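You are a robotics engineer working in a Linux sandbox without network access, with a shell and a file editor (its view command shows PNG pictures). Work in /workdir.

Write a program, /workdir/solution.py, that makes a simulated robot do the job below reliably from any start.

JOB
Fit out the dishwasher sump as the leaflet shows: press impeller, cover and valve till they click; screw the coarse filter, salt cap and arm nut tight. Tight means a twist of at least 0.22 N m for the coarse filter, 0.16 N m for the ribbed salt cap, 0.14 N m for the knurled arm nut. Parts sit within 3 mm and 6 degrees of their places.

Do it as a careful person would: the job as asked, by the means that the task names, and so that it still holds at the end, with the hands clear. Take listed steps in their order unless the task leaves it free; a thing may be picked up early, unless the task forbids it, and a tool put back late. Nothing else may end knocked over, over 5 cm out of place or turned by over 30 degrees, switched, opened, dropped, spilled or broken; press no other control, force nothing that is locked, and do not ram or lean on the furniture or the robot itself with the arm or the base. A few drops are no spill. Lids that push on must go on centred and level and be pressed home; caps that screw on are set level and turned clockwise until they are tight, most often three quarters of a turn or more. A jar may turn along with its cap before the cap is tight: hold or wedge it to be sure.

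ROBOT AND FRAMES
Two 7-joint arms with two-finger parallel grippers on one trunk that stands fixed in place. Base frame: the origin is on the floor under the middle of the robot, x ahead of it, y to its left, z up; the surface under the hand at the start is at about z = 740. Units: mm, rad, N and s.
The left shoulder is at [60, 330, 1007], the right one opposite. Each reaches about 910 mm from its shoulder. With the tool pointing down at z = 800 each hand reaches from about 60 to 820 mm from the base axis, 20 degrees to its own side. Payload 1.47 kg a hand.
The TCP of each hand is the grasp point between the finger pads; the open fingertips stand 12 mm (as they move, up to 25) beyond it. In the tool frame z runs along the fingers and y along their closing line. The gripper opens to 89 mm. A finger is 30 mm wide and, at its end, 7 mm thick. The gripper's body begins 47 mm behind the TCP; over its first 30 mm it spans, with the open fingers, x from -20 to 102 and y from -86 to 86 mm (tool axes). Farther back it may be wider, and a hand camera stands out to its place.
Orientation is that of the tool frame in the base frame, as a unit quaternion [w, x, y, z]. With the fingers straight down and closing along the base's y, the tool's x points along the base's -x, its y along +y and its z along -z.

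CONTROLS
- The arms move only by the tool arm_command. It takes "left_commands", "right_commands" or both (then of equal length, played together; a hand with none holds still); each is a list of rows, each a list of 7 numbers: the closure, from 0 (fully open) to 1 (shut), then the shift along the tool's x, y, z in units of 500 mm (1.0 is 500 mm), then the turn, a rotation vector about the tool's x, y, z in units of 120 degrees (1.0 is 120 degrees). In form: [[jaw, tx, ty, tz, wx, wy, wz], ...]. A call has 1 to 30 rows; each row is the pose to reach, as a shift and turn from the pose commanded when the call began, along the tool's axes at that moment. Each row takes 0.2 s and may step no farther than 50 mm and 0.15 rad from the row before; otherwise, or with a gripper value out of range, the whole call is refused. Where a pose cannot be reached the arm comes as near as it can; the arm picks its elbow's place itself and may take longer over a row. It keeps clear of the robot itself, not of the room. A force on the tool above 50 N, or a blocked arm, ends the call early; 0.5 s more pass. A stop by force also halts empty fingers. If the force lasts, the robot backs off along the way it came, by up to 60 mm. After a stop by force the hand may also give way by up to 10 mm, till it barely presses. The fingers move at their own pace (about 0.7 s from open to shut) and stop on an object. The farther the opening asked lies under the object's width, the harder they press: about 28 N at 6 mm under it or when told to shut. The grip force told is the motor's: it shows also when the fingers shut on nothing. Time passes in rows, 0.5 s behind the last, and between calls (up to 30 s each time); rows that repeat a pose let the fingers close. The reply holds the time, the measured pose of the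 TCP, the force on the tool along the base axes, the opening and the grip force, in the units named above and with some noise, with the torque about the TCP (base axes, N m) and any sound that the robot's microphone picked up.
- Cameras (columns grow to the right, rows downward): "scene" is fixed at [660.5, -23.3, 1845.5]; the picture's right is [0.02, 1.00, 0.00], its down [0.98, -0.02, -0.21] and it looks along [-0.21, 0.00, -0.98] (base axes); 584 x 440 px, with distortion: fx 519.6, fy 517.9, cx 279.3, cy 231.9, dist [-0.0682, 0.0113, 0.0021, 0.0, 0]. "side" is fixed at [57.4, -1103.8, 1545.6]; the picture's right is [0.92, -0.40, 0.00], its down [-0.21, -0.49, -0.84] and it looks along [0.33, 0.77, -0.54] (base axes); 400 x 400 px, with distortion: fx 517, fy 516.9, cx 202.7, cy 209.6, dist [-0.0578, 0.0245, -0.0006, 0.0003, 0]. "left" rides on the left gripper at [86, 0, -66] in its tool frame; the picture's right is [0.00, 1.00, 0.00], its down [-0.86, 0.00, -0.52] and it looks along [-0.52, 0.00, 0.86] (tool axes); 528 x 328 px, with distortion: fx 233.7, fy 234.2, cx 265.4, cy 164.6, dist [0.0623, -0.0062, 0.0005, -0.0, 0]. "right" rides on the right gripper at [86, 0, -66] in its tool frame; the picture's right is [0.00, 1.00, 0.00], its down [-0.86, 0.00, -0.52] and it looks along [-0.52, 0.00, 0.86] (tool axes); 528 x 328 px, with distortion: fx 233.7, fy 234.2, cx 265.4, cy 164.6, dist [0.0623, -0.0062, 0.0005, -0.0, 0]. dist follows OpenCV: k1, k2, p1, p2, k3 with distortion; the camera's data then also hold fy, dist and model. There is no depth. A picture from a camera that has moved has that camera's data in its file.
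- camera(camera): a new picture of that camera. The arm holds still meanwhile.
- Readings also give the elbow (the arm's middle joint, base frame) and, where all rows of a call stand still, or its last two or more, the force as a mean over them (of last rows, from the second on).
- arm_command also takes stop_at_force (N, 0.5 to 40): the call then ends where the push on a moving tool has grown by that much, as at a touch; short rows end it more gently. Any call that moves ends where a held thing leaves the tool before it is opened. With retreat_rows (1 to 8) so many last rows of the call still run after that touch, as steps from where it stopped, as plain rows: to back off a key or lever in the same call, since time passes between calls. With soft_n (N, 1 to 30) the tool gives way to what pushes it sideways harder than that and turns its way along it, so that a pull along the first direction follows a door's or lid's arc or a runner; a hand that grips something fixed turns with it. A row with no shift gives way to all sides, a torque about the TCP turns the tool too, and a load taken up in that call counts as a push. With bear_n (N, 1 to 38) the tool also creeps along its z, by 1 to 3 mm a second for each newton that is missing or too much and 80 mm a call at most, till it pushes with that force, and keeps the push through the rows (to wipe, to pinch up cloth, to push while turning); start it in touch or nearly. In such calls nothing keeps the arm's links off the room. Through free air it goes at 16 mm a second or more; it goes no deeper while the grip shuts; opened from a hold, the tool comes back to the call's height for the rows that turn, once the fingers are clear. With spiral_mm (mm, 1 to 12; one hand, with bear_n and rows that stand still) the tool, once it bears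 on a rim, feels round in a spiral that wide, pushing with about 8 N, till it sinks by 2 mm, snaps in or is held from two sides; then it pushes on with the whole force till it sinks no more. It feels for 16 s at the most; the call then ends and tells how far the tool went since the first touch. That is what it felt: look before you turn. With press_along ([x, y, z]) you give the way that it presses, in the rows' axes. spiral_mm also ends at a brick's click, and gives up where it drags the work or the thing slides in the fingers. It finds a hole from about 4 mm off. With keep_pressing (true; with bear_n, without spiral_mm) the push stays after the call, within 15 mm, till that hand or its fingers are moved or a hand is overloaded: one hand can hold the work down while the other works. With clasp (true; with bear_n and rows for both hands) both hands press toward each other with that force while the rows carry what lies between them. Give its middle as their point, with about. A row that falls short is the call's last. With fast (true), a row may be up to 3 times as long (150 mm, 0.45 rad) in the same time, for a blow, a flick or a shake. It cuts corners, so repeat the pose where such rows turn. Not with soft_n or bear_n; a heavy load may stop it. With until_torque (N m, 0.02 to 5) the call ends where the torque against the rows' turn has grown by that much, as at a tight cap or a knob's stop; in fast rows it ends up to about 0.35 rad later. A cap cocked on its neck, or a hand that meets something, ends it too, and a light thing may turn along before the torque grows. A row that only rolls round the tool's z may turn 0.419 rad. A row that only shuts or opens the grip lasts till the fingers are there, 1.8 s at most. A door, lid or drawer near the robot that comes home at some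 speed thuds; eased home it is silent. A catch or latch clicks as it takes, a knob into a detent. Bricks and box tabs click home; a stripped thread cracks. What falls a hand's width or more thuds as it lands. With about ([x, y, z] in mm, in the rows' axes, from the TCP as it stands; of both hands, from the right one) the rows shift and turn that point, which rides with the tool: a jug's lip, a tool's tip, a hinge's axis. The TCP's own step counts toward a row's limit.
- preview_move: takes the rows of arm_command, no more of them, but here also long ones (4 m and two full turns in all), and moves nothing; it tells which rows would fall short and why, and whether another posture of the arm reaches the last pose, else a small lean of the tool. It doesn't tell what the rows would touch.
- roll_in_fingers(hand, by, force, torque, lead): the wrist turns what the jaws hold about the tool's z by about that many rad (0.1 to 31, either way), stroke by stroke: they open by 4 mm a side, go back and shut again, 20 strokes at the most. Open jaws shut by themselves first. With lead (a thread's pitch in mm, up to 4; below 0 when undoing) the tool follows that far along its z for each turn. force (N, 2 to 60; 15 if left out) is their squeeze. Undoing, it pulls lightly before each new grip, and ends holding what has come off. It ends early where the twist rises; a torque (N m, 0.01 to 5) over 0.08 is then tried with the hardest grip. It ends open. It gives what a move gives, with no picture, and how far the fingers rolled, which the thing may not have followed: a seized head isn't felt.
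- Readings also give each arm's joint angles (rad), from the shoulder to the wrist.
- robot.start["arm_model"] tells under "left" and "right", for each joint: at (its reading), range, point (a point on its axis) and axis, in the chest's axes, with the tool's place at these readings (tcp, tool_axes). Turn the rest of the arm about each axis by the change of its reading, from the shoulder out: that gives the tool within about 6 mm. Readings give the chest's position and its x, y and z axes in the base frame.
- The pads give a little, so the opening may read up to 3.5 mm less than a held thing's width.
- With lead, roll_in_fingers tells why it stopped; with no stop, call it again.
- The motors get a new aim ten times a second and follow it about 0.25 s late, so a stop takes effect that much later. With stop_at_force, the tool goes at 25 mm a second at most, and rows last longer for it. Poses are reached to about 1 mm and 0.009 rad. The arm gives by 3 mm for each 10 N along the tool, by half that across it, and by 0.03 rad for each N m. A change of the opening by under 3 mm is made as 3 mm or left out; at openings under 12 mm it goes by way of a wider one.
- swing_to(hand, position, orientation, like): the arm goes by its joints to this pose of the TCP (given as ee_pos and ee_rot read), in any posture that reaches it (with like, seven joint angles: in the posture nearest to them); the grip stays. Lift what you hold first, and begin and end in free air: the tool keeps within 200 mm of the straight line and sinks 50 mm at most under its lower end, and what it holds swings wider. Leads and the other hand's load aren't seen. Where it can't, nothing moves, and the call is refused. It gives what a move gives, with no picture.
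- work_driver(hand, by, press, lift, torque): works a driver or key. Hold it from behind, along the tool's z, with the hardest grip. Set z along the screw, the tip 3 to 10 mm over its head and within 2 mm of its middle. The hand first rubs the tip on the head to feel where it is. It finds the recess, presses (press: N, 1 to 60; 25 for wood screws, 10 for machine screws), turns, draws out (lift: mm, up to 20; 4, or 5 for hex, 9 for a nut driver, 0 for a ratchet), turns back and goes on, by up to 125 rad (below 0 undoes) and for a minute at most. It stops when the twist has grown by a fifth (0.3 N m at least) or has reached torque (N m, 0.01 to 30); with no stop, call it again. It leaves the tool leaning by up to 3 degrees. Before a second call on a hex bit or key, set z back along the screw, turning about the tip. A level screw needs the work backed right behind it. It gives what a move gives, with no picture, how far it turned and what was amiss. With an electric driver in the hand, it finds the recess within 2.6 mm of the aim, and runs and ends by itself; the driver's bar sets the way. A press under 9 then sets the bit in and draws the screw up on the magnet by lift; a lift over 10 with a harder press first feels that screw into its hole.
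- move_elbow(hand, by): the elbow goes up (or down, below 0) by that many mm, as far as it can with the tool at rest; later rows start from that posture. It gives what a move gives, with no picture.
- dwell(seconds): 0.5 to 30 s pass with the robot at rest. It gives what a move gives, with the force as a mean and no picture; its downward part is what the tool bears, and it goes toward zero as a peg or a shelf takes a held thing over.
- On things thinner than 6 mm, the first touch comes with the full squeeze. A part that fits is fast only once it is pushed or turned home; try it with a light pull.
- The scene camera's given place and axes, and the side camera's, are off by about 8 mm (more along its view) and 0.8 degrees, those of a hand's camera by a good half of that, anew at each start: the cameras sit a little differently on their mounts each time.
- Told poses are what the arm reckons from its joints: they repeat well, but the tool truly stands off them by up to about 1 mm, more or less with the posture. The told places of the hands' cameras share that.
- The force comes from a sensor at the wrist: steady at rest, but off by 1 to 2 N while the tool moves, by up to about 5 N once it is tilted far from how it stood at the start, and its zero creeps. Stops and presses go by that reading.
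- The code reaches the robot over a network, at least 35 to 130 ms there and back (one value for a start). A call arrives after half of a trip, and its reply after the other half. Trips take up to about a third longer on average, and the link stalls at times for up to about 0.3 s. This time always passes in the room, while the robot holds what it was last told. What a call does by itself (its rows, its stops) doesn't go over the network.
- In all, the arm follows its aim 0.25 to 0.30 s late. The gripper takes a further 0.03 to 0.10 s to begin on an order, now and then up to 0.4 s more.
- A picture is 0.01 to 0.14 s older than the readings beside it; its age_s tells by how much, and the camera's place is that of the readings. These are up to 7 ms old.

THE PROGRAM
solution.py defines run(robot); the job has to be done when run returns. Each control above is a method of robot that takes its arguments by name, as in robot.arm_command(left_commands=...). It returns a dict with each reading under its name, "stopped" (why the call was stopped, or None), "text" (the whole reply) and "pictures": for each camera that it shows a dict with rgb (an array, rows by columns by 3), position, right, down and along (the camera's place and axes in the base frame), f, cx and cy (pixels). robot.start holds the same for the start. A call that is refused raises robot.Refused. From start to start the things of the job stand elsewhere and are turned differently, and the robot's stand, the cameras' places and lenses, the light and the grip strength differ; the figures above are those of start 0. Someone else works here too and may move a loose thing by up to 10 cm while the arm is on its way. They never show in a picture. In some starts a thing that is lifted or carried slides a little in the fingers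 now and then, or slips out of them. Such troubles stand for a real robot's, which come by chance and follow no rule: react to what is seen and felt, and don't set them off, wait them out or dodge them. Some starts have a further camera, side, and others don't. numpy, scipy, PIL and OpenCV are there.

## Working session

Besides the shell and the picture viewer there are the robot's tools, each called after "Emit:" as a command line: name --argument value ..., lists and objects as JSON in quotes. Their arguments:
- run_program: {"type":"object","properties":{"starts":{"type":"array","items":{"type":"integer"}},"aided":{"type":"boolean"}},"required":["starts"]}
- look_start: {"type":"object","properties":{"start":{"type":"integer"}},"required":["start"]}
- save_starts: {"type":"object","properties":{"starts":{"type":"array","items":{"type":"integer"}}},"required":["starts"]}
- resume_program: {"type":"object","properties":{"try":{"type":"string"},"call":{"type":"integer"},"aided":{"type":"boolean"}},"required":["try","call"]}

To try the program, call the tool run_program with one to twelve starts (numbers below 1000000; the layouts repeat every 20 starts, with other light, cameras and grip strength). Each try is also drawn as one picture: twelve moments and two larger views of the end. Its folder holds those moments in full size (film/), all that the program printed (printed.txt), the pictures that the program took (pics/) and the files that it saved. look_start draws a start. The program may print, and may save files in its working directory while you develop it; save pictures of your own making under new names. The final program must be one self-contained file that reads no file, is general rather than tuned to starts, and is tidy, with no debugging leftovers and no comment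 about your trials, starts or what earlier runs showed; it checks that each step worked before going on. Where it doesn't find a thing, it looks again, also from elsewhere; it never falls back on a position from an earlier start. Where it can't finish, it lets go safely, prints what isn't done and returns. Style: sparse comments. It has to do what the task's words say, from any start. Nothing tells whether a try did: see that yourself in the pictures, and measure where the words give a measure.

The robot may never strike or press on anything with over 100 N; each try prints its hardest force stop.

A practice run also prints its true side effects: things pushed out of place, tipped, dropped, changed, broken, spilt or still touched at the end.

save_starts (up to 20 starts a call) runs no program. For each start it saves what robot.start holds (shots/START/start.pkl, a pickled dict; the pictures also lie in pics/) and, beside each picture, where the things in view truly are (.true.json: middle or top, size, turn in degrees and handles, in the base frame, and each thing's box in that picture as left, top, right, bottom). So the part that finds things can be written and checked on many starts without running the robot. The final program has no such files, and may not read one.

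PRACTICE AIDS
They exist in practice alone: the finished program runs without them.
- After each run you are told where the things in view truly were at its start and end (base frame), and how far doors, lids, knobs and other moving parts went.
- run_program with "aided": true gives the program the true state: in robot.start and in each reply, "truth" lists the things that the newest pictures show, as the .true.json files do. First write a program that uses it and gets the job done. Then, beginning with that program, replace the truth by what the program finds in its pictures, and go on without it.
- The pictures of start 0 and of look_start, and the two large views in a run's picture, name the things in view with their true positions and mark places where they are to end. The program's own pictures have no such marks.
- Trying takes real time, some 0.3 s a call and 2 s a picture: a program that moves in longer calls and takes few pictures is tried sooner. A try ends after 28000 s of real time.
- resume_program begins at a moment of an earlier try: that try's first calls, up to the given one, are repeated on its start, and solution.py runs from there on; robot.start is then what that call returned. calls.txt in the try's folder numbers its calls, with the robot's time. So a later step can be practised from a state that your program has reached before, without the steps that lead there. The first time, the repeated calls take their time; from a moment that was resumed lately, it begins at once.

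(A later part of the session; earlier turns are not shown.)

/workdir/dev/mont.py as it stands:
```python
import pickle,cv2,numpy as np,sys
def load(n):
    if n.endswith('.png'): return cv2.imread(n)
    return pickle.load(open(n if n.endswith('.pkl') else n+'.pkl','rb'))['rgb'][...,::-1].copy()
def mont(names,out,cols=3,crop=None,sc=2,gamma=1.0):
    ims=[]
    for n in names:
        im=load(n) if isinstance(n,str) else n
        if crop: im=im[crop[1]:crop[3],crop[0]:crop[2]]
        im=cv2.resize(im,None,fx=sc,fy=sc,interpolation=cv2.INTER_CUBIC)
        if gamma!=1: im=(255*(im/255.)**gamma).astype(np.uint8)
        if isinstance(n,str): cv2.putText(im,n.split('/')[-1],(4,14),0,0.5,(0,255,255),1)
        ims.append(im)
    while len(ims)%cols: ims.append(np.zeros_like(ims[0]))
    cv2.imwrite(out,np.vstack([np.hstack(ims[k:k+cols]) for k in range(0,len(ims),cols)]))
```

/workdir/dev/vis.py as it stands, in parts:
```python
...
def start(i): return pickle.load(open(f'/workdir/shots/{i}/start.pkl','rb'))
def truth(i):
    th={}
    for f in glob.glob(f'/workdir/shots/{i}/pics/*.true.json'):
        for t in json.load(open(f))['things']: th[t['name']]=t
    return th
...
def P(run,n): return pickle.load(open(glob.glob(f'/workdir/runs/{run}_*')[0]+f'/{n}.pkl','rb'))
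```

```bash
cd /workdir/dev
cd /workdir/runs/007_start14; ls -l --time-style=full-iso *.pkl | awk '{print $7,$9}' | sort | cut -c1-8,19-60 | awk 'NR%4==1' | tr '\n' ';'; ls -l --time-style=full-iso solution.py log.txt film.png | awk '{print $7,$9}'
```

```text
06:42:10 check_valve_look.pkl;06:45:38 check_valve_pull.pkl;06:47:15 pump_impeller_hover.pkl;06:50:32 micro_filter_look.pkl;06:52:38 micro_filter_after.pkl;06:54:23 pump_cover_down.pkl;06:56:57 seal_ring_lift.pkl;06:58:26 flat_filter_look.pkl;07:00:17 flat_filter_after.pkl;07:02:04 ribbed_salt_cap_down.pkl;07:09:40 coarse_filter_lift.pkl;07:12:35 coarse_filter_after.pkl;07:14:34 bearing_ring_down.pkl;07:15:45 short_spray_arm_hover.pkl;07:17:42 thrust_washer_lift.pkl;07:19:11 knurled_arm_nut_look.pkl;07:27:16 knurled_arm_nut_tight.pkl;00:00:00.000000000 film.png
07:27:43.014449998 log.txt
06:41:29.597717627 solution.py
```

```bash
cd /workdir/runs; for d in 003* 004* 005*; do ls -l --time-style=full-iso $d/*.pkl $d/solution.py | awk '{print substr($7,1,8),$9}' | sort | sed -n '1p;2p;$p'; done; ps aux --sort=-%cpu | head -5 | cut -c1-150; free -g | head -2
```

```text
06:17:59 003_start0/solution.py
06:18:10 003_start0/all.pkl
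06:19:03 003_start0/leaf_2_-170.pkl
06:21:25 004_start14/solution.py
06:21:48 004_start14/L_pump_impeller_0.pkl
06:24:43 004_start14/R_salt_2.pkl
06:28:15 005_start14/solution.py
06:28:39 005_start14/jaw1.pkl
06:34:19 005_start14/i5.pkl
USER       PID %CPU %MEM    VSZ   RSS TTY      STAT START   TIME COMMAND
root         1  0.2  0.3  64884 12816 ?        S<Ll 06:02   0:14 /process_api --firecracker-init --addr 0.0.0.0:2024 --max-ws-buffer-size 32768 --bloc
root      1622  0.1  0.0      0     0 ?        I    07:28   0:00 [kdamond.0]
root      1347  0.0  0.0      0     0 ?        I    06:34   0:00 [kworker/1:1-mm_percpu_wq]
               total        used        free      shared  buff/cache   available
Mem:               3           0           3           0           0           3
```

```bash
cd /workdir/runs/007_start14
python3 -c "
import sys; sys.path.insert(0,'/workdir/dev')
from mont import *
mont([n+'_hover' for n in 'check_valve pump_impeller micro_filter pump_cover seal_ring flat_filter ribbed_salt_cap coarse_filter bearing_ring short_spray_arm thrust_washer knurled_arm_nut'.split()],'/tmp/a7.png',4,(90,0,440,328),1.15,0.7)
"
```

```text
(no output)
```

View /tmp/a7.png

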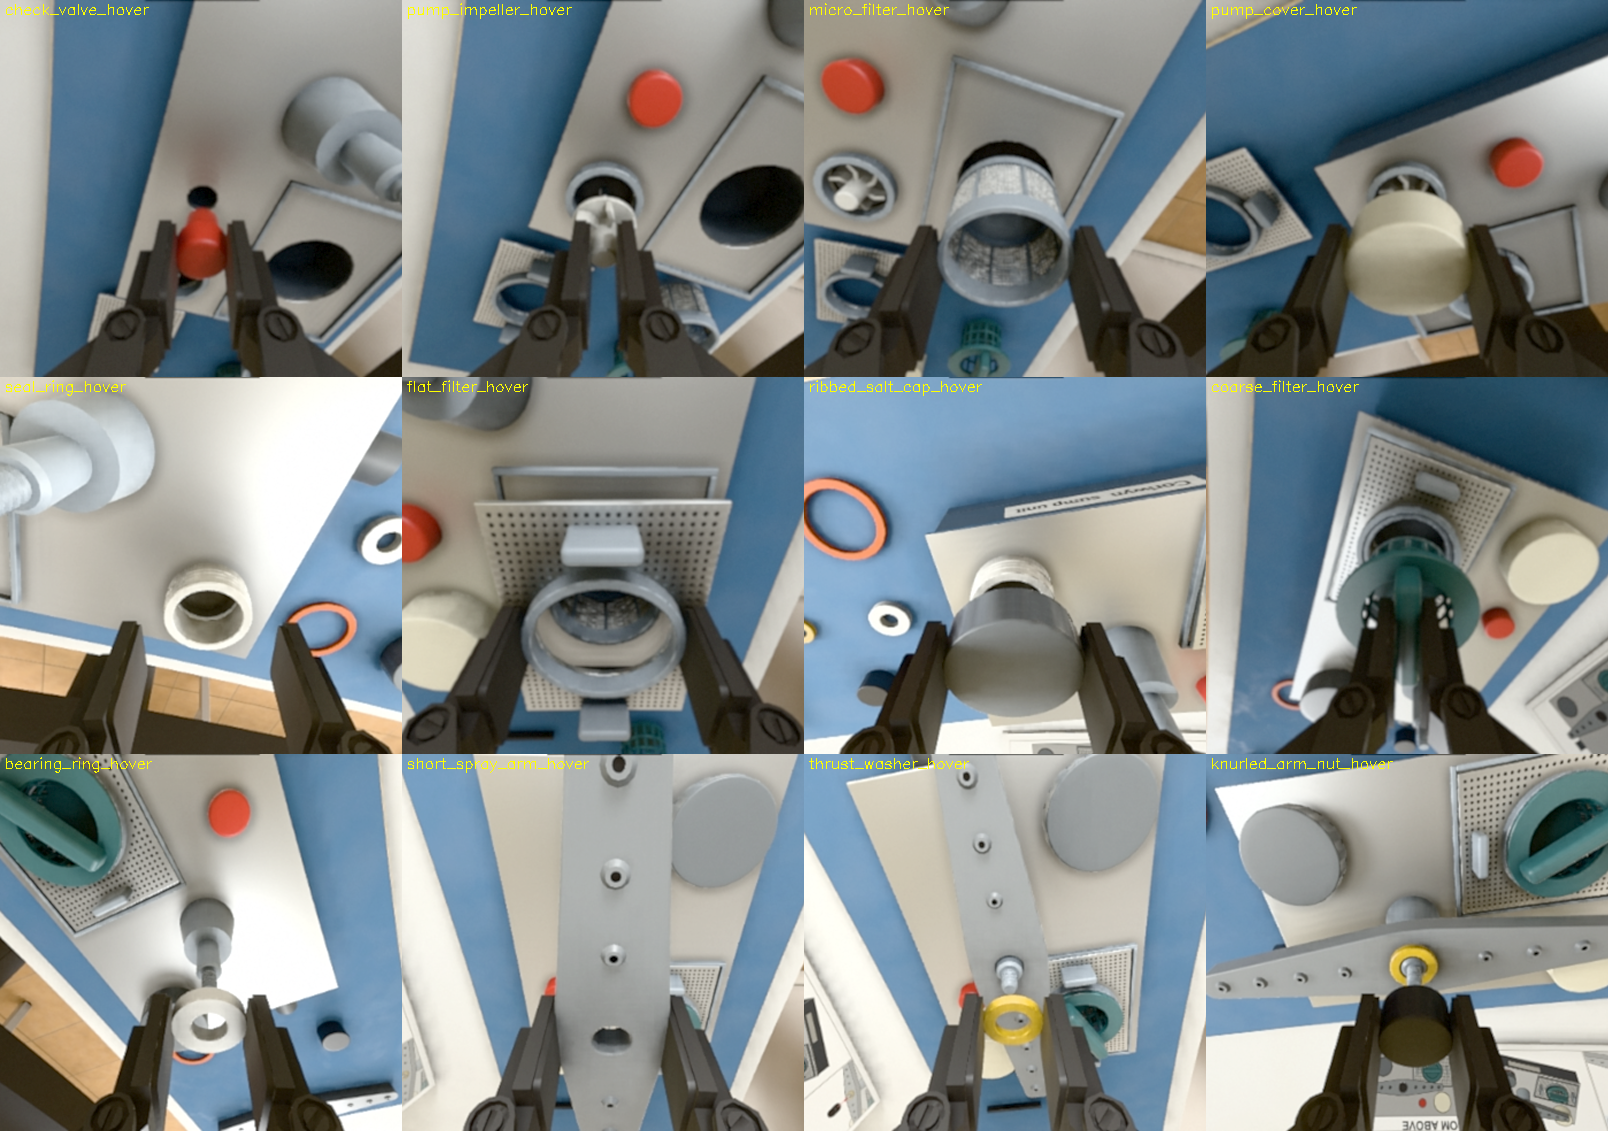

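```bash
cd /workdir/dev; ls -la . src; cat build.sh
```

```text
.:
total 88
drwxr-xr-x 3 agent agent 4096 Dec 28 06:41 .
drwxr-xr-x 7 agent agent 4096 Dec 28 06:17 ..
-rw-r--r-- 1 agent agent 2176 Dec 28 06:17 base0.py
-rwxr-xr-x 1 agent agent  293 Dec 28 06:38 build.sh
-rw-r--r-- 1 agent agent  768 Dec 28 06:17 e1.py
-rw-r--r-- 1 agent agent 2171 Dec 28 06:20 e2.py
-rw-r--r-- 1 agent agent 2107 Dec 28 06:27 e3.py
-rw-r--r-- 1 agent agent 4421 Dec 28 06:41 e4.py
-rw-r--r-- 1 agent agent 1299 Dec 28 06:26 hfit.py
-rw-r--r-- 1 agent agent 1926 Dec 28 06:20 kin.py
-rw-r--r-- 1 agent agent 2308 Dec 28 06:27 lfit.py
-rw-r--r-- 1 agent agent  176 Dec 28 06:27 m14L.npy
-rw-r--r-- 1 agent agent  176 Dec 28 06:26 m14R.npy
-rw-r--r-- 1 agent agent 4421 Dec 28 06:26 model_fit.py
-rw-r--r-- 1 agent agent  779 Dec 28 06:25 mont.py
drwxr-xr-x 2 agent agent 4096 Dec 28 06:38 src
-rw-r--r-- 1 agent agent 1497 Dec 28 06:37 t1.py
-rw-r--r-- 1 agent agent 1433 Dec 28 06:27 util1.py
-rw-r--r-- 1 agent agent 1522 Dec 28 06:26 vis.py

src:
total 28
drwxr-xr-x 2 agent agent 4096 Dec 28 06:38 .
drwxr-xr-x 3 agent agent 4096 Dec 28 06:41 ..
-rw-r--r-- 1 agent agent 3624 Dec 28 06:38 a_model.py
-rw-r--r-- 1 agent agent 6322 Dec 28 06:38 c_arm.py
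-rw-r--r-- 1 agent agent 4791 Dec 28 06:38 d_bench.py
#!/bin/bash
cd /workdir/dev
python3 - "$@" <<'PY'
import sys,glob
parts=[open(f).read().strip('\n') for f in sorted(glob.glob('src/*.py'))+sys.argv[1:]]
open('/workdir/solution.py','w').write('\n\n\n'.join(parts)+'\n')
PY
python3 -c "import ast;ast.parse(open('/workdir/solution.py').read())"
```

```bash
cd /workdir/dev; cat src/a_model.py src/c_arm.py
```

```text
"""Fits out the dishwasher sump in the order of the leaflet. Units: mm, rad, N, N m."""
from dataclasses import dataclass

import cv2
import numpy as np
from scipy.ndimage import gaussian_filter1d
from scipy.optimize import least_squares
from scipy.spatial.transform import Rotation

UP = np.array([0.0, 0.0, 1.0])
TABLE = 740.0
BOARD_HALF = np.array([160.0, 430.0])
BOARD_THICK = 22.0
DECK_HALF = np.array([85.0, 130.0])
DECK_HEIGHT = 50.0

# Places on the housing, from the middle of its deck.
PORT, WELL, SUMP, NECK, TOWER = (53, 30), (51, 90), (-33, 64), (-46, -92), (12, -30)


class Trouble(Exception):
    """A step went wrong in a way that another attempt may mend."""


@dataclass(eq=False)
class Part:
    name: str
    half: tuple         # half sizes in plan; one number for a round part
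    height: float
    width: float        # across the grip
    grip: float         # fingertips over the part's foot
    place: tuple
    entry: float        # foot over the deck where it first meets the housing
    seat: float         # foot over the deck when fitted
    fit: str            # "lay", "press" or "screw"
    torque: float = 0.0
    keyed: bool = False  # gripped across its own x only
    foot: np.ndarray = None
    yaw: float = 0.0
    fitted: bool = False


def kit():
    """The parts in the order of the leaflet."""
    return [
        Part("check valve", (11.5,), 28.7, 23, 19, PORT, 0, -15, "press"),
        Part("pump impeller", (16,), 24, 12.4, 15.5, WELL, 8, -6, "press"),
        Part("micro filter", (28.6,), 46, 57, 39, SUMP, 0, -40, "lay"),
        Part("pump cover", (26,), 22, 52, 8, WELL, 18, 0, "press"),
        Part("seal ring", (28,), 4, 56, 0.8, NECK, 18, 0, "lay"),
        Part("flat filter", (42, 58), 22, 67, 4.5, SUMP, 8, 0, "lay", keyed=True),
        Part("ribbed salt cap", (27,), 19, 54, 6, NECK, 18, 4, "screw", 0.16),
        Part("coarse filter", (33,), 56, 10, 43, SUMP, 12, -25, "screw", 0.22, keyed=True),
        Part("bearing ring", (16,), 7, 32, 1.0, TOWER, 73, 34, "lay"),
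        Part("short spray arm", (21, 125), 14, 42, 2.5, TOWER, 73, 41, "lay", keyed=True),
        Part("thrust washer", (13,), 4, 26, 0.8, TOWER, 73, 55, "lay"),
        Part("knurled arm nut", (14.6,), 18, 29, 5, TOWER, 73, 59, "screw", 0.14),
    ]


def rot_z(angle):
    c, s = np.cos(angle), np.sin(angle)
    return np.array([[c, -s, 0], [s, c, 0], [0, 0, 1.0]])


def rotvec(matrix):
    return Rotation.from_matrix(matrix).as_rotvec()


def turned(vector):
    return cv2.Rodrigues(np.asarray(vector, float))[0]


def wrap(angle, period=2 * np.pi):
    return (angle + period / 2) % period - period / 2


def tool(yaw, lean=0.0):
    """Fingers down with the camera toward yaw; lean tips the fingers toward the camera."""
    return rot_z(yaw) @ turned([0, -lean, 0]) @ np.diag([1.0, -1.0, -1.0])


def fingertip(opening):
    """How far the fingertips stand beyond the TCP."""
    return np.sqrt(55 ** 2 - (opening / 2 - 9) ** 2) - 30


def hand_points(opening):
    """Points on the outside of the gripper and its camera, in the tool frame."""
    tip, inner = fingertip(opening), opening / 2
    sides = [(inner, tip), (inner + 7, tip), (inner + 13, tip - 25), (inner + 22, tip - 38),
             (inner + 42, -47)]
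    points = [(x, s * y, z) for y, z in sides for s in (1, -1) for x in (-15, 0, 15)]
    points += [(x, y, -47) for x in (-20, 20) for y in (-50, -25, 0, 25, 50)]
    points += [(x, y, z) for x in (50, 76, 102) for y in (-25, 0, 25) for z in (-47, -95)]
    points += [(x, y, -150) for x, y in ((-85, 0), (0, 60), (0, -60))]
    return np.array(points, float)
class Linkage:
    """The arm's kinematics, to foresee where the elbow will go."""

    def __init__(self, start, side):
        model = start["arm_model"][side]
        origin, axes = np.array(start["chest position"]), np.array(start["chest axes"])
        self.zero = np.array(model["at"])
        self.points = np.array(model["point"]) @ axes + origin
        self.axes = np.array(model["axis"]) @ axes
        self.axes /= np.linalg.norm(self.axes, axis=1, keepdims=True)
        self.tcp = np.array(model["tcp"]) @ axes + origin
        self.tool = Rotation.from_matrix((np.array(model["tool_axes"]) @ axes).T).as_matrix()

    def forward(self, joints):
        rot, shift, points, axes = np.eye(3), np.zeros(3), [], []
        for point, axis, angle in zip(self.points, self.axes, joints - self.zero):
            points.append(rot @ point + shift)
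            axes.append(rot @ axis)
            step = turned(axis * angle)
            shift, rot = shift + rot @ (point - step @ point), rot @ step
        return rot @ self.tcp + shift, rot @ self.tool, np.array(points), np.array(axes)

    def solve(self, joints, pos, rot, locked=None):
        joints = np.array(joints, float)
        for _ in range(30):
            p, r, points, axes = self.forward(joints)
            miss = np.r_[pos - p, 300 * cv2.Rodrigues(rot @ r.T)[0].ravel()]
            if np.linalg.norm(miss) < 2:
                break
            jac = np.vstack([np.cross(axes, p - points).T, 300 * axes.T])
            if locked is not None:
                jac[:, locked] = 0
            step = np.linalg.solve(jac.T @ jac + 50 * np.eye(7), jac.T @ miss)
            joints += step / max(1, np.abs(step).max() / 0.2)
        return joints

    def outermost(self, joints, poses):
        """How far to its side the elbow's housing gets while the tool follows the poses."""
        reach = []
        for pos, rot in poses:
            joints = self.solve(joints, pos, rot)
            _, _, points, axes = self.forward(joints)
            reach.append(abs(points[3][1]) + 80 * abs(axes[3][1]) + 50)
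        return max(reach)


class Arm:
    def __init__(self, robot, side):
        self.robot, self.side = robot, side
        self.sign = 1 if side == "left" else -1
        self.linkage = Linkage(robot.start, side)
        self.shoulder = self.linkage.points[0]
        self.mount = np.zeros(6)
        self.jaw = 0.0
        self.load = None
        self.heard = ""
        self.read(robot.start)

    def read(self, reply):
        def get(name):
            return np.array(reply[f"{self.side}_{name}"], float)

        self.reply = reply
        self.pos, self.joints = get("ee_pos"), get("joint angles")
        self.rot = Rotation.from_quat(np.roll(get("ee_rot"), -1)).as_matrix()
        self.force, self.torque = get("wrist_force"), get("torque")
        self.opening, self.squeeze = float(get("grip_width")), float(get("finger_force"))
        self.heard += "".join(t for t in reply["text"].splitlines() if t.startswith("heard"))
        return reply

    def bearing(self, pos):
        return np.arctan2(*(pos - self.shoulder)[1::-1])

    @property
    def yaw(self):
        """The camera's direction, counted on the turn that the wrist is on."""
        rough = self.bearing(self.pos) + self.sign * self.joints[6]
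        return rough + wrap(np.arctan2(self.rot[1, 0], self.rot[0, 0]) - rough)

    def ceiling(self, pos):
        """The greatest height at which the upright tool gets to this spot."""
        out = max(np.linalg.norm((pos - self.shoulder)[:2]) - 76, 0)
        return self.shoulder[2] - 247 + np.sqrt(max(643 ** 2 - out ** 2, 0))

    def command(self, rows, **options):
        rows = [[float(v) for v in row] for row in rows]
        return self.read(self.robot.arm_command(**{f"{self.side}_commands": rows}, **options))

    def follow(self, poses, **options):
        """Runs through the poses; tells whether it got to the last."""
        for first in range(0, len(poses), 14):
            rows = [np.r_[self.jaw, self.rot.T @ (p - self.pos) / 500,
                          rotvec(self.rot.T @ r) / np.radians(120)] for p, r in poses[first:first + 14]]
            if self.command(rows, **options)["stopped"]:
                return False
        return True

    def line(self, pos, rot=None, step=35.0, **options):
        turn = np.zeros(3) if rot is None else rotvec(self.rot.T @ rot)
        count = int(max(np.linalg.norm(pos - self.pos) / step, np.linalg.norm(turn) / 0.12)) + 1
        poses = [(self.pos + (pos - self.pos) * t, self.rot @ turned(turn * t))
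                 for t in np.arange(1, count + 1) / count]
        return self.follow(poses + poses[-1:], **options)

    def settle(self, pos, rot, within=0.25):
        for _ in range(5):
            self.line(pos, rot)
            miss = pos - self.pos
            if (np.linalg.norm(miss[:2]) < within and abs(miss[2]) < 2 * within
                    and np.linalg.norm(rotvec(self.rot.T @ rot)) < 0.006):
                return
        if np.linalg.norm(miss) > 2.5:
            raise Trouble(f"the {self.side} hand did not get to its place")

    def rise(self, by, step=35.0, **options):
        return self.line(self.pos + by * UP, step=step, **options)

    def jaws(self, opening):
        self.jaw = float(np.clip(1 - opening / 89, 0, 1))
        self.command([[self.jaw] + [0] * 6])

    def bear(self, force, rows=6, **options):
        self.command([[self.jaw] + [0] * 6] * rows, bear_n=force, **options)

    def tuck_elbow(self, poses, limit):
        """Swivels the elbow first if the poses would take it out beyond the limit."""
        if self.linkage.outermost(self.joints, poses) <= limit:
            return
        postures = []
        for swivel in (0.0, -0.3, 0.3, -0.6):
            guess = self.joints + (self.joints[2] - swivel) * np.array([1, 0, -1, 0, 0, 0, 0])
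            postures.append(self.linkage.solve(guess, self.pos, self.rot, locked=2))
        best = min(postures, key=lambda q: max(self.linkage.outermost(q, poses), limit - 10))
        if abs(best[2] - self.joints[2]) > 0.08:
            self.read(self.robot.swing_to(
                hand=self.side, position=self.pos.tolist(), like=best.tolist(),
                orientation=np.roll(Rotation.from_matrix(self.rot).as_quat(), 1).tolist()))
```

```bash
cd /workdir/dev; cat src/d_bench.py e4.py
```

```text
class Bench:
    """What stands where, and hand poses and paths that keep clear of it."""

    def __init__(self, parts):
        self.parts = parts
        self.board, self.board_yaw = None, 0.0
        self.deck, self.deck_yaw = None, 0.0

    @property
    def floor(self):
        return self.deck[2] - DECK_HEIGHT

    def on_deck(self, place, height=0.0):
        return self.deck + rot_z(self.deck_yaw) @ np.r_[place, height]

    def on_board(self, points):
        return (points - self.board) @ rot_z(self.board_yaw)

    def solids(self, without=()):
        """Upright prisms as (middle of the top, yaw, half sizes)."""
        fixed = [((0, 0), 0, DECK_HALF), ((25, -141), -12, (12, 12)), (SUMP, 4, (46, 62)),
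                 (WELL, 8, (22,)), (NECK, 18, (22,)), (TOWER, 34, (20,)), (TOWER, 73, (7,))]
        solids = [(self.on_deck(place, top), self.deck_yaw, half) for place, top, half in fixed]
        return solids + [(p.foot + p.height * UP, p.yaw, p.half) for p in self.parts
                         if p.foot is not None and p not in without]

    @staticmethod
    def plan_gap(points, solid):
        top, yaw, half = solid
        local = (points - top) @ rot_z(yaw)
        if len(half) == 1:
            return np.linalg.norm(local[..., :2], axis=-1) - half[0]
        return (np.abs(local[..., :2]) - half).max(axis=-1)

    def clearance(self, points, without=()):
        """The least gap to the things, to the leaflet behind the board and to the walls beside it."""
        local = self.on_board(points)
        gaps = [BOARD_HALF[0] + 25 + 0.6 * (points[:, 2] - TABLE) - local[:, 0],
                BOARD_HALF[1] + 130 - np.abs(local[:, 1])]
        gaps += [np.maximum(self.plan_gap(points, s), points[:, 2] - s[0][2]) for s in self.solids(without)]
        return min(gap.min() for gap in gaps)

    def load_points(self, arm):
        if arm.load is None:
            return np.zeros((0, 3))
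        part = arm.load
        hy, hx = part.half[0], part.half[-1]
        depth = fingertip(part.width) + part.grip
        return np.array([(x, y, depth) for x in np.linspace(-hx, hx, 2 * int(hx / 12) + 3)
                         for y in np.linspace(-hy, hy, 2 * int(hy / 12) + 3)])

    def travel(self, arm, pos, yaw, lean=0.0):
        """Up, across at the lowest safe height, and down to the pose."""
        start, start_yaw = arm.pos, arm.yaw
        start_lean = np.arcsin(arm.rot[2, 0])
        count = int(max(np.linalg.norm((pos - start)[:2]) / 30, abs(yaw - start_yaw) / 0.13,
                        abs(lean - start_lean) / 0.05)) + 1
        share = np.arange(count + 1) / count
        spots = start + share[:, None] * (pos - start)
        rots = [tool(start_yaw + t * (yaw - start_yaw), start_lean + t * (lean - start_lean)) for t in share]
        body = np.vstack([hand_points(arm.opening), self.load_points(arm)])

        def clear_height(spot, rot):
            points = np.r_[spot[:2], 0] + body @ rot.T
            tops = [self.floor - points[:, 2].min()]
            for solid in self.solids([arm.load]):
                near = self.plan_gap(points, solid) < 22
                if near.any():
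                    tops.append(solid[0][2] - points[near, 2].min())
            return max(tops)

        needed = np.array([clear_height(s, r) for s, r in zip(spots, rots)])
        height = max(needed.max() + 15, min(start[2], pos[2]))
        level = np.maximum(np.linspace(max(start[2], height), max(pos[2], height), count + 1), height)
        if not lean and abs(start_lean) < 0.05:
            level = np.maximum(np.minimum(level, [arm.ceiling(s) for s in spots]), needed + 6)
        poses = [(np.r_[s[:2], z], r) for s, z, r in zip(spots, level, rots)]
        if level[0] > start[2] + 2:
            arm.line(poses[0][0])
        arm.tuck_elbow(poses[1::2] + [(pos, rots[-1])], arm.sign * self.board[1] + BOARD_HALF[1] + 140)
        down = [(poses[-1][0] + (pos - poses[-1][0]) * t, rots[-1])
                for t in np.linspace(0, 1, int(abs(level[-1] - pos[2]) / 30) + 2)]
        if not arm.follow(poses[1:] + down + down[-1:]):
            raise Trouble(f"the {arm.side} hand was stopped on its way")
        if np.linalg.norm(arm.pos - pos) > 2:
            arm.settle(pos, rots[-1], within=1.5)

    def yaws(self, arm, pos, opening, part=None, key=None):
        """Free directions for the hand at a spot, as (gap, yaw); with key, only those across it."""
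        middle = arm.bearing(pos)
        if key is None:
            options = middle + np.radians(np.arange(-135, 136, 15))
        else:
            options = [y for y in key + np.pi * (np.arange(-2, 2) + 0.5) if abs(y - middle) < 2.6]
        body = hand_points(opening)
        return [(self.clearance(pos + body @ tool(y).T, [part]), y) for y in options]
import pickle
LOG = open('log.txt', 'w')
def log(*a): print(*a, file=LOG, flush=True)
SKIP = ('ee_', 'wrist_force', 'torque:', 'grip_width', 'finger_force', 'joint angles', 'elbow:', 'chest', 'joints allow', 'hardest', 'stops so far', 'time:', 'mean force')
def info(a, tag=''):
    extra = [l[:150] for l in a.reply['text'].split('\n') if not any(k in l[:30] for k in SKIP)]
    log('%.0f' % a.reply['time'], tag, (a.pos - BENCH.deck).round(1), 'F', a.force, 'Tz', a.torque[2], 'w', a.opening, a.squeeze, extra or '')
def see(a, part, shot):
    out = a.robot.camera(camera=a.side)
    pic = dict(out['pictures'][a.side]); pic['truth'] = out['truth']; pic['opening'] = a.opening
    pickle.dump(pic, open(part.name.replace(' ', '_') + '_' + shot + '.pkl', 'wb'))
    for t in out['truth']:
        if t['name'] == part.name:
            log('     TRUE', shot, (np.array(t['centre']) - BENCH.deck)[:2], 'foot', t['foot_top_z'][0] - 812, t['yaw'], t['tilt'])
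            return t
def best(arm, opts): return max(opts, key=lambda o: min(o[0], 10) - abs(o[1] - arm.yaw))[1]
def run(robot):
    global BENCH
    L, R = Arm(robot, 'left'), Arm(robot, 'right')
    parts = kit(); b = BENCH = Bench(parts)
    T = {t['name']: t for t in robot.start['truth']}
    b.deck = np.array(T['sump housing']['centre']) + [0, 11, -11]; b.board = b.deck - 50 * UP
    for p in parts:
        p.foot = np.r_[T[p.name]['centre'][:2], T[p.name]['foot_top_z'][0]]
        p.yaw = np.radians(T[p.name]['yaw'] + 90)
    def park(a): b.travel(a, np.array([340, a.sign * 300., 980]), -a.sign * 1.0)
    park(L); park(R); info(L); log(L.joints, R.joints)
    last = L
    for p in parts:
        a = L if p.foot[1] > b.deck[1] else R
        if a is not last: park(last)
        last = a
        log('==', p.name)
        wide = p.width + 14
        gp = p.foot + (p.grip + fingertip(p.width)) * UP
        yaw = best(a, b.yaws(a, gp, wide, p, p.yaw if p.keyed else None))
        a.jaws(wide)
        b.travel(a, p.foot + (p.height + 70) * UP, yaw)
        t = see(a, p, 'look')
        gp[:2] = t['centre'][:2]
        b.travel(a, np.r_[gp[:2], p.foot[2] + p.height + 35], yaw)
        a.line(gp + 3 * UP, tool(yaw), step=15)
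        t0 = a.reply['time']; a.settle(gp, tool(yaw)); info(a, 'settled in %.1f err %s' % (a.reply['time'] - t0, (a.pos - gp).round(2)))
        a.jaws(p.width - (2 if p.name == 'seal ring' else 20)); info(a, 'grip'); a.load = p
        a.rise(20); see(a, p, 'lift')
        depth = p.grip + fingertip(p.width)
        seat = b.on_deck(p.place, p.seat + depth)
        yaw = best(a, b.yaws(a, seat, p.width + 8, p, b.deck_yaw if p.keyed and p.fit != 'screw' else None))
        if p.fit == 'screw': yaw = a.bearing(seat) + 2.4
        entry = b.on_deck(p.place, p.entry + depth)
        b.travel(a, entry + 18 * UP, yaw); see(a, p, 'hover')
        t0 = a.reply['time']; a.settle(entry + 2 * UP, tool(yaw)); info(a, 'settled in %.1f' % (a.reply['time'] - t0))
        def foot(): return 'foot %.1f' % (a.pos[2] - depth - 812)
        for k in range(5):
            z = a.pos[2]; a.bear(4); info(a, 'bear ' + foot())
            if z - a.pos[2] < 1: break
        see(a, p, 'down')
        if p.fit == 'press':
            a.heard = ''
            for f in (10, 15, 20, 25, 30, 35):
                a.bear(f, 4); info(a, 'press ' + foot())
                if a.heard: break
            a.bear(1, 8); info(a, 'unload ' + foot())
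            a.rise(3, step=.5); info(a, 'pull ' + foot()); see(a, p, 'pull'); a.bear(1, 6)
        if p.fit == 'screw':
            for k in range(14):
                if a.yaw - a.bearing(a.pos) < -1.8:
                    a.bear(1, 4); a.jaws(p.width + 10); a.rise(p.height - p.grip + 6); y = a.yaw + np.pi; z = a.pos
                    a.follow([(z, tool(v)) for v in np.linspace(a.yaw, y, 26)]); a.settle(z - (p.height - p.grip + 6) * UP, tool(y)); a.jaws(0); info(a, 'regrip')
                a.command([[a.jaw, 0, 0, 0, 0, 0, v / 2.0944] for v in np.linspace(.1, .8, 8)], bear_n=5, until_torque=p.torque * 1.3)
                info(a, 'turn %.2f ' % a.yaw + foot())
                if a.reply['stopped']: break
            see(a, p, 'tight')
        a.bear(1, 4); a.jaws(p.width + 10); info(a, 'open'); a.load = None
        a.rise(p.height - p.grip + 45); t = see(a, p, 'after')
        p.foot = b.on_deck(p.place, p.seat); p.yaw = b.deck_yaw
    park(R); robot.camera(camera='scene')
```

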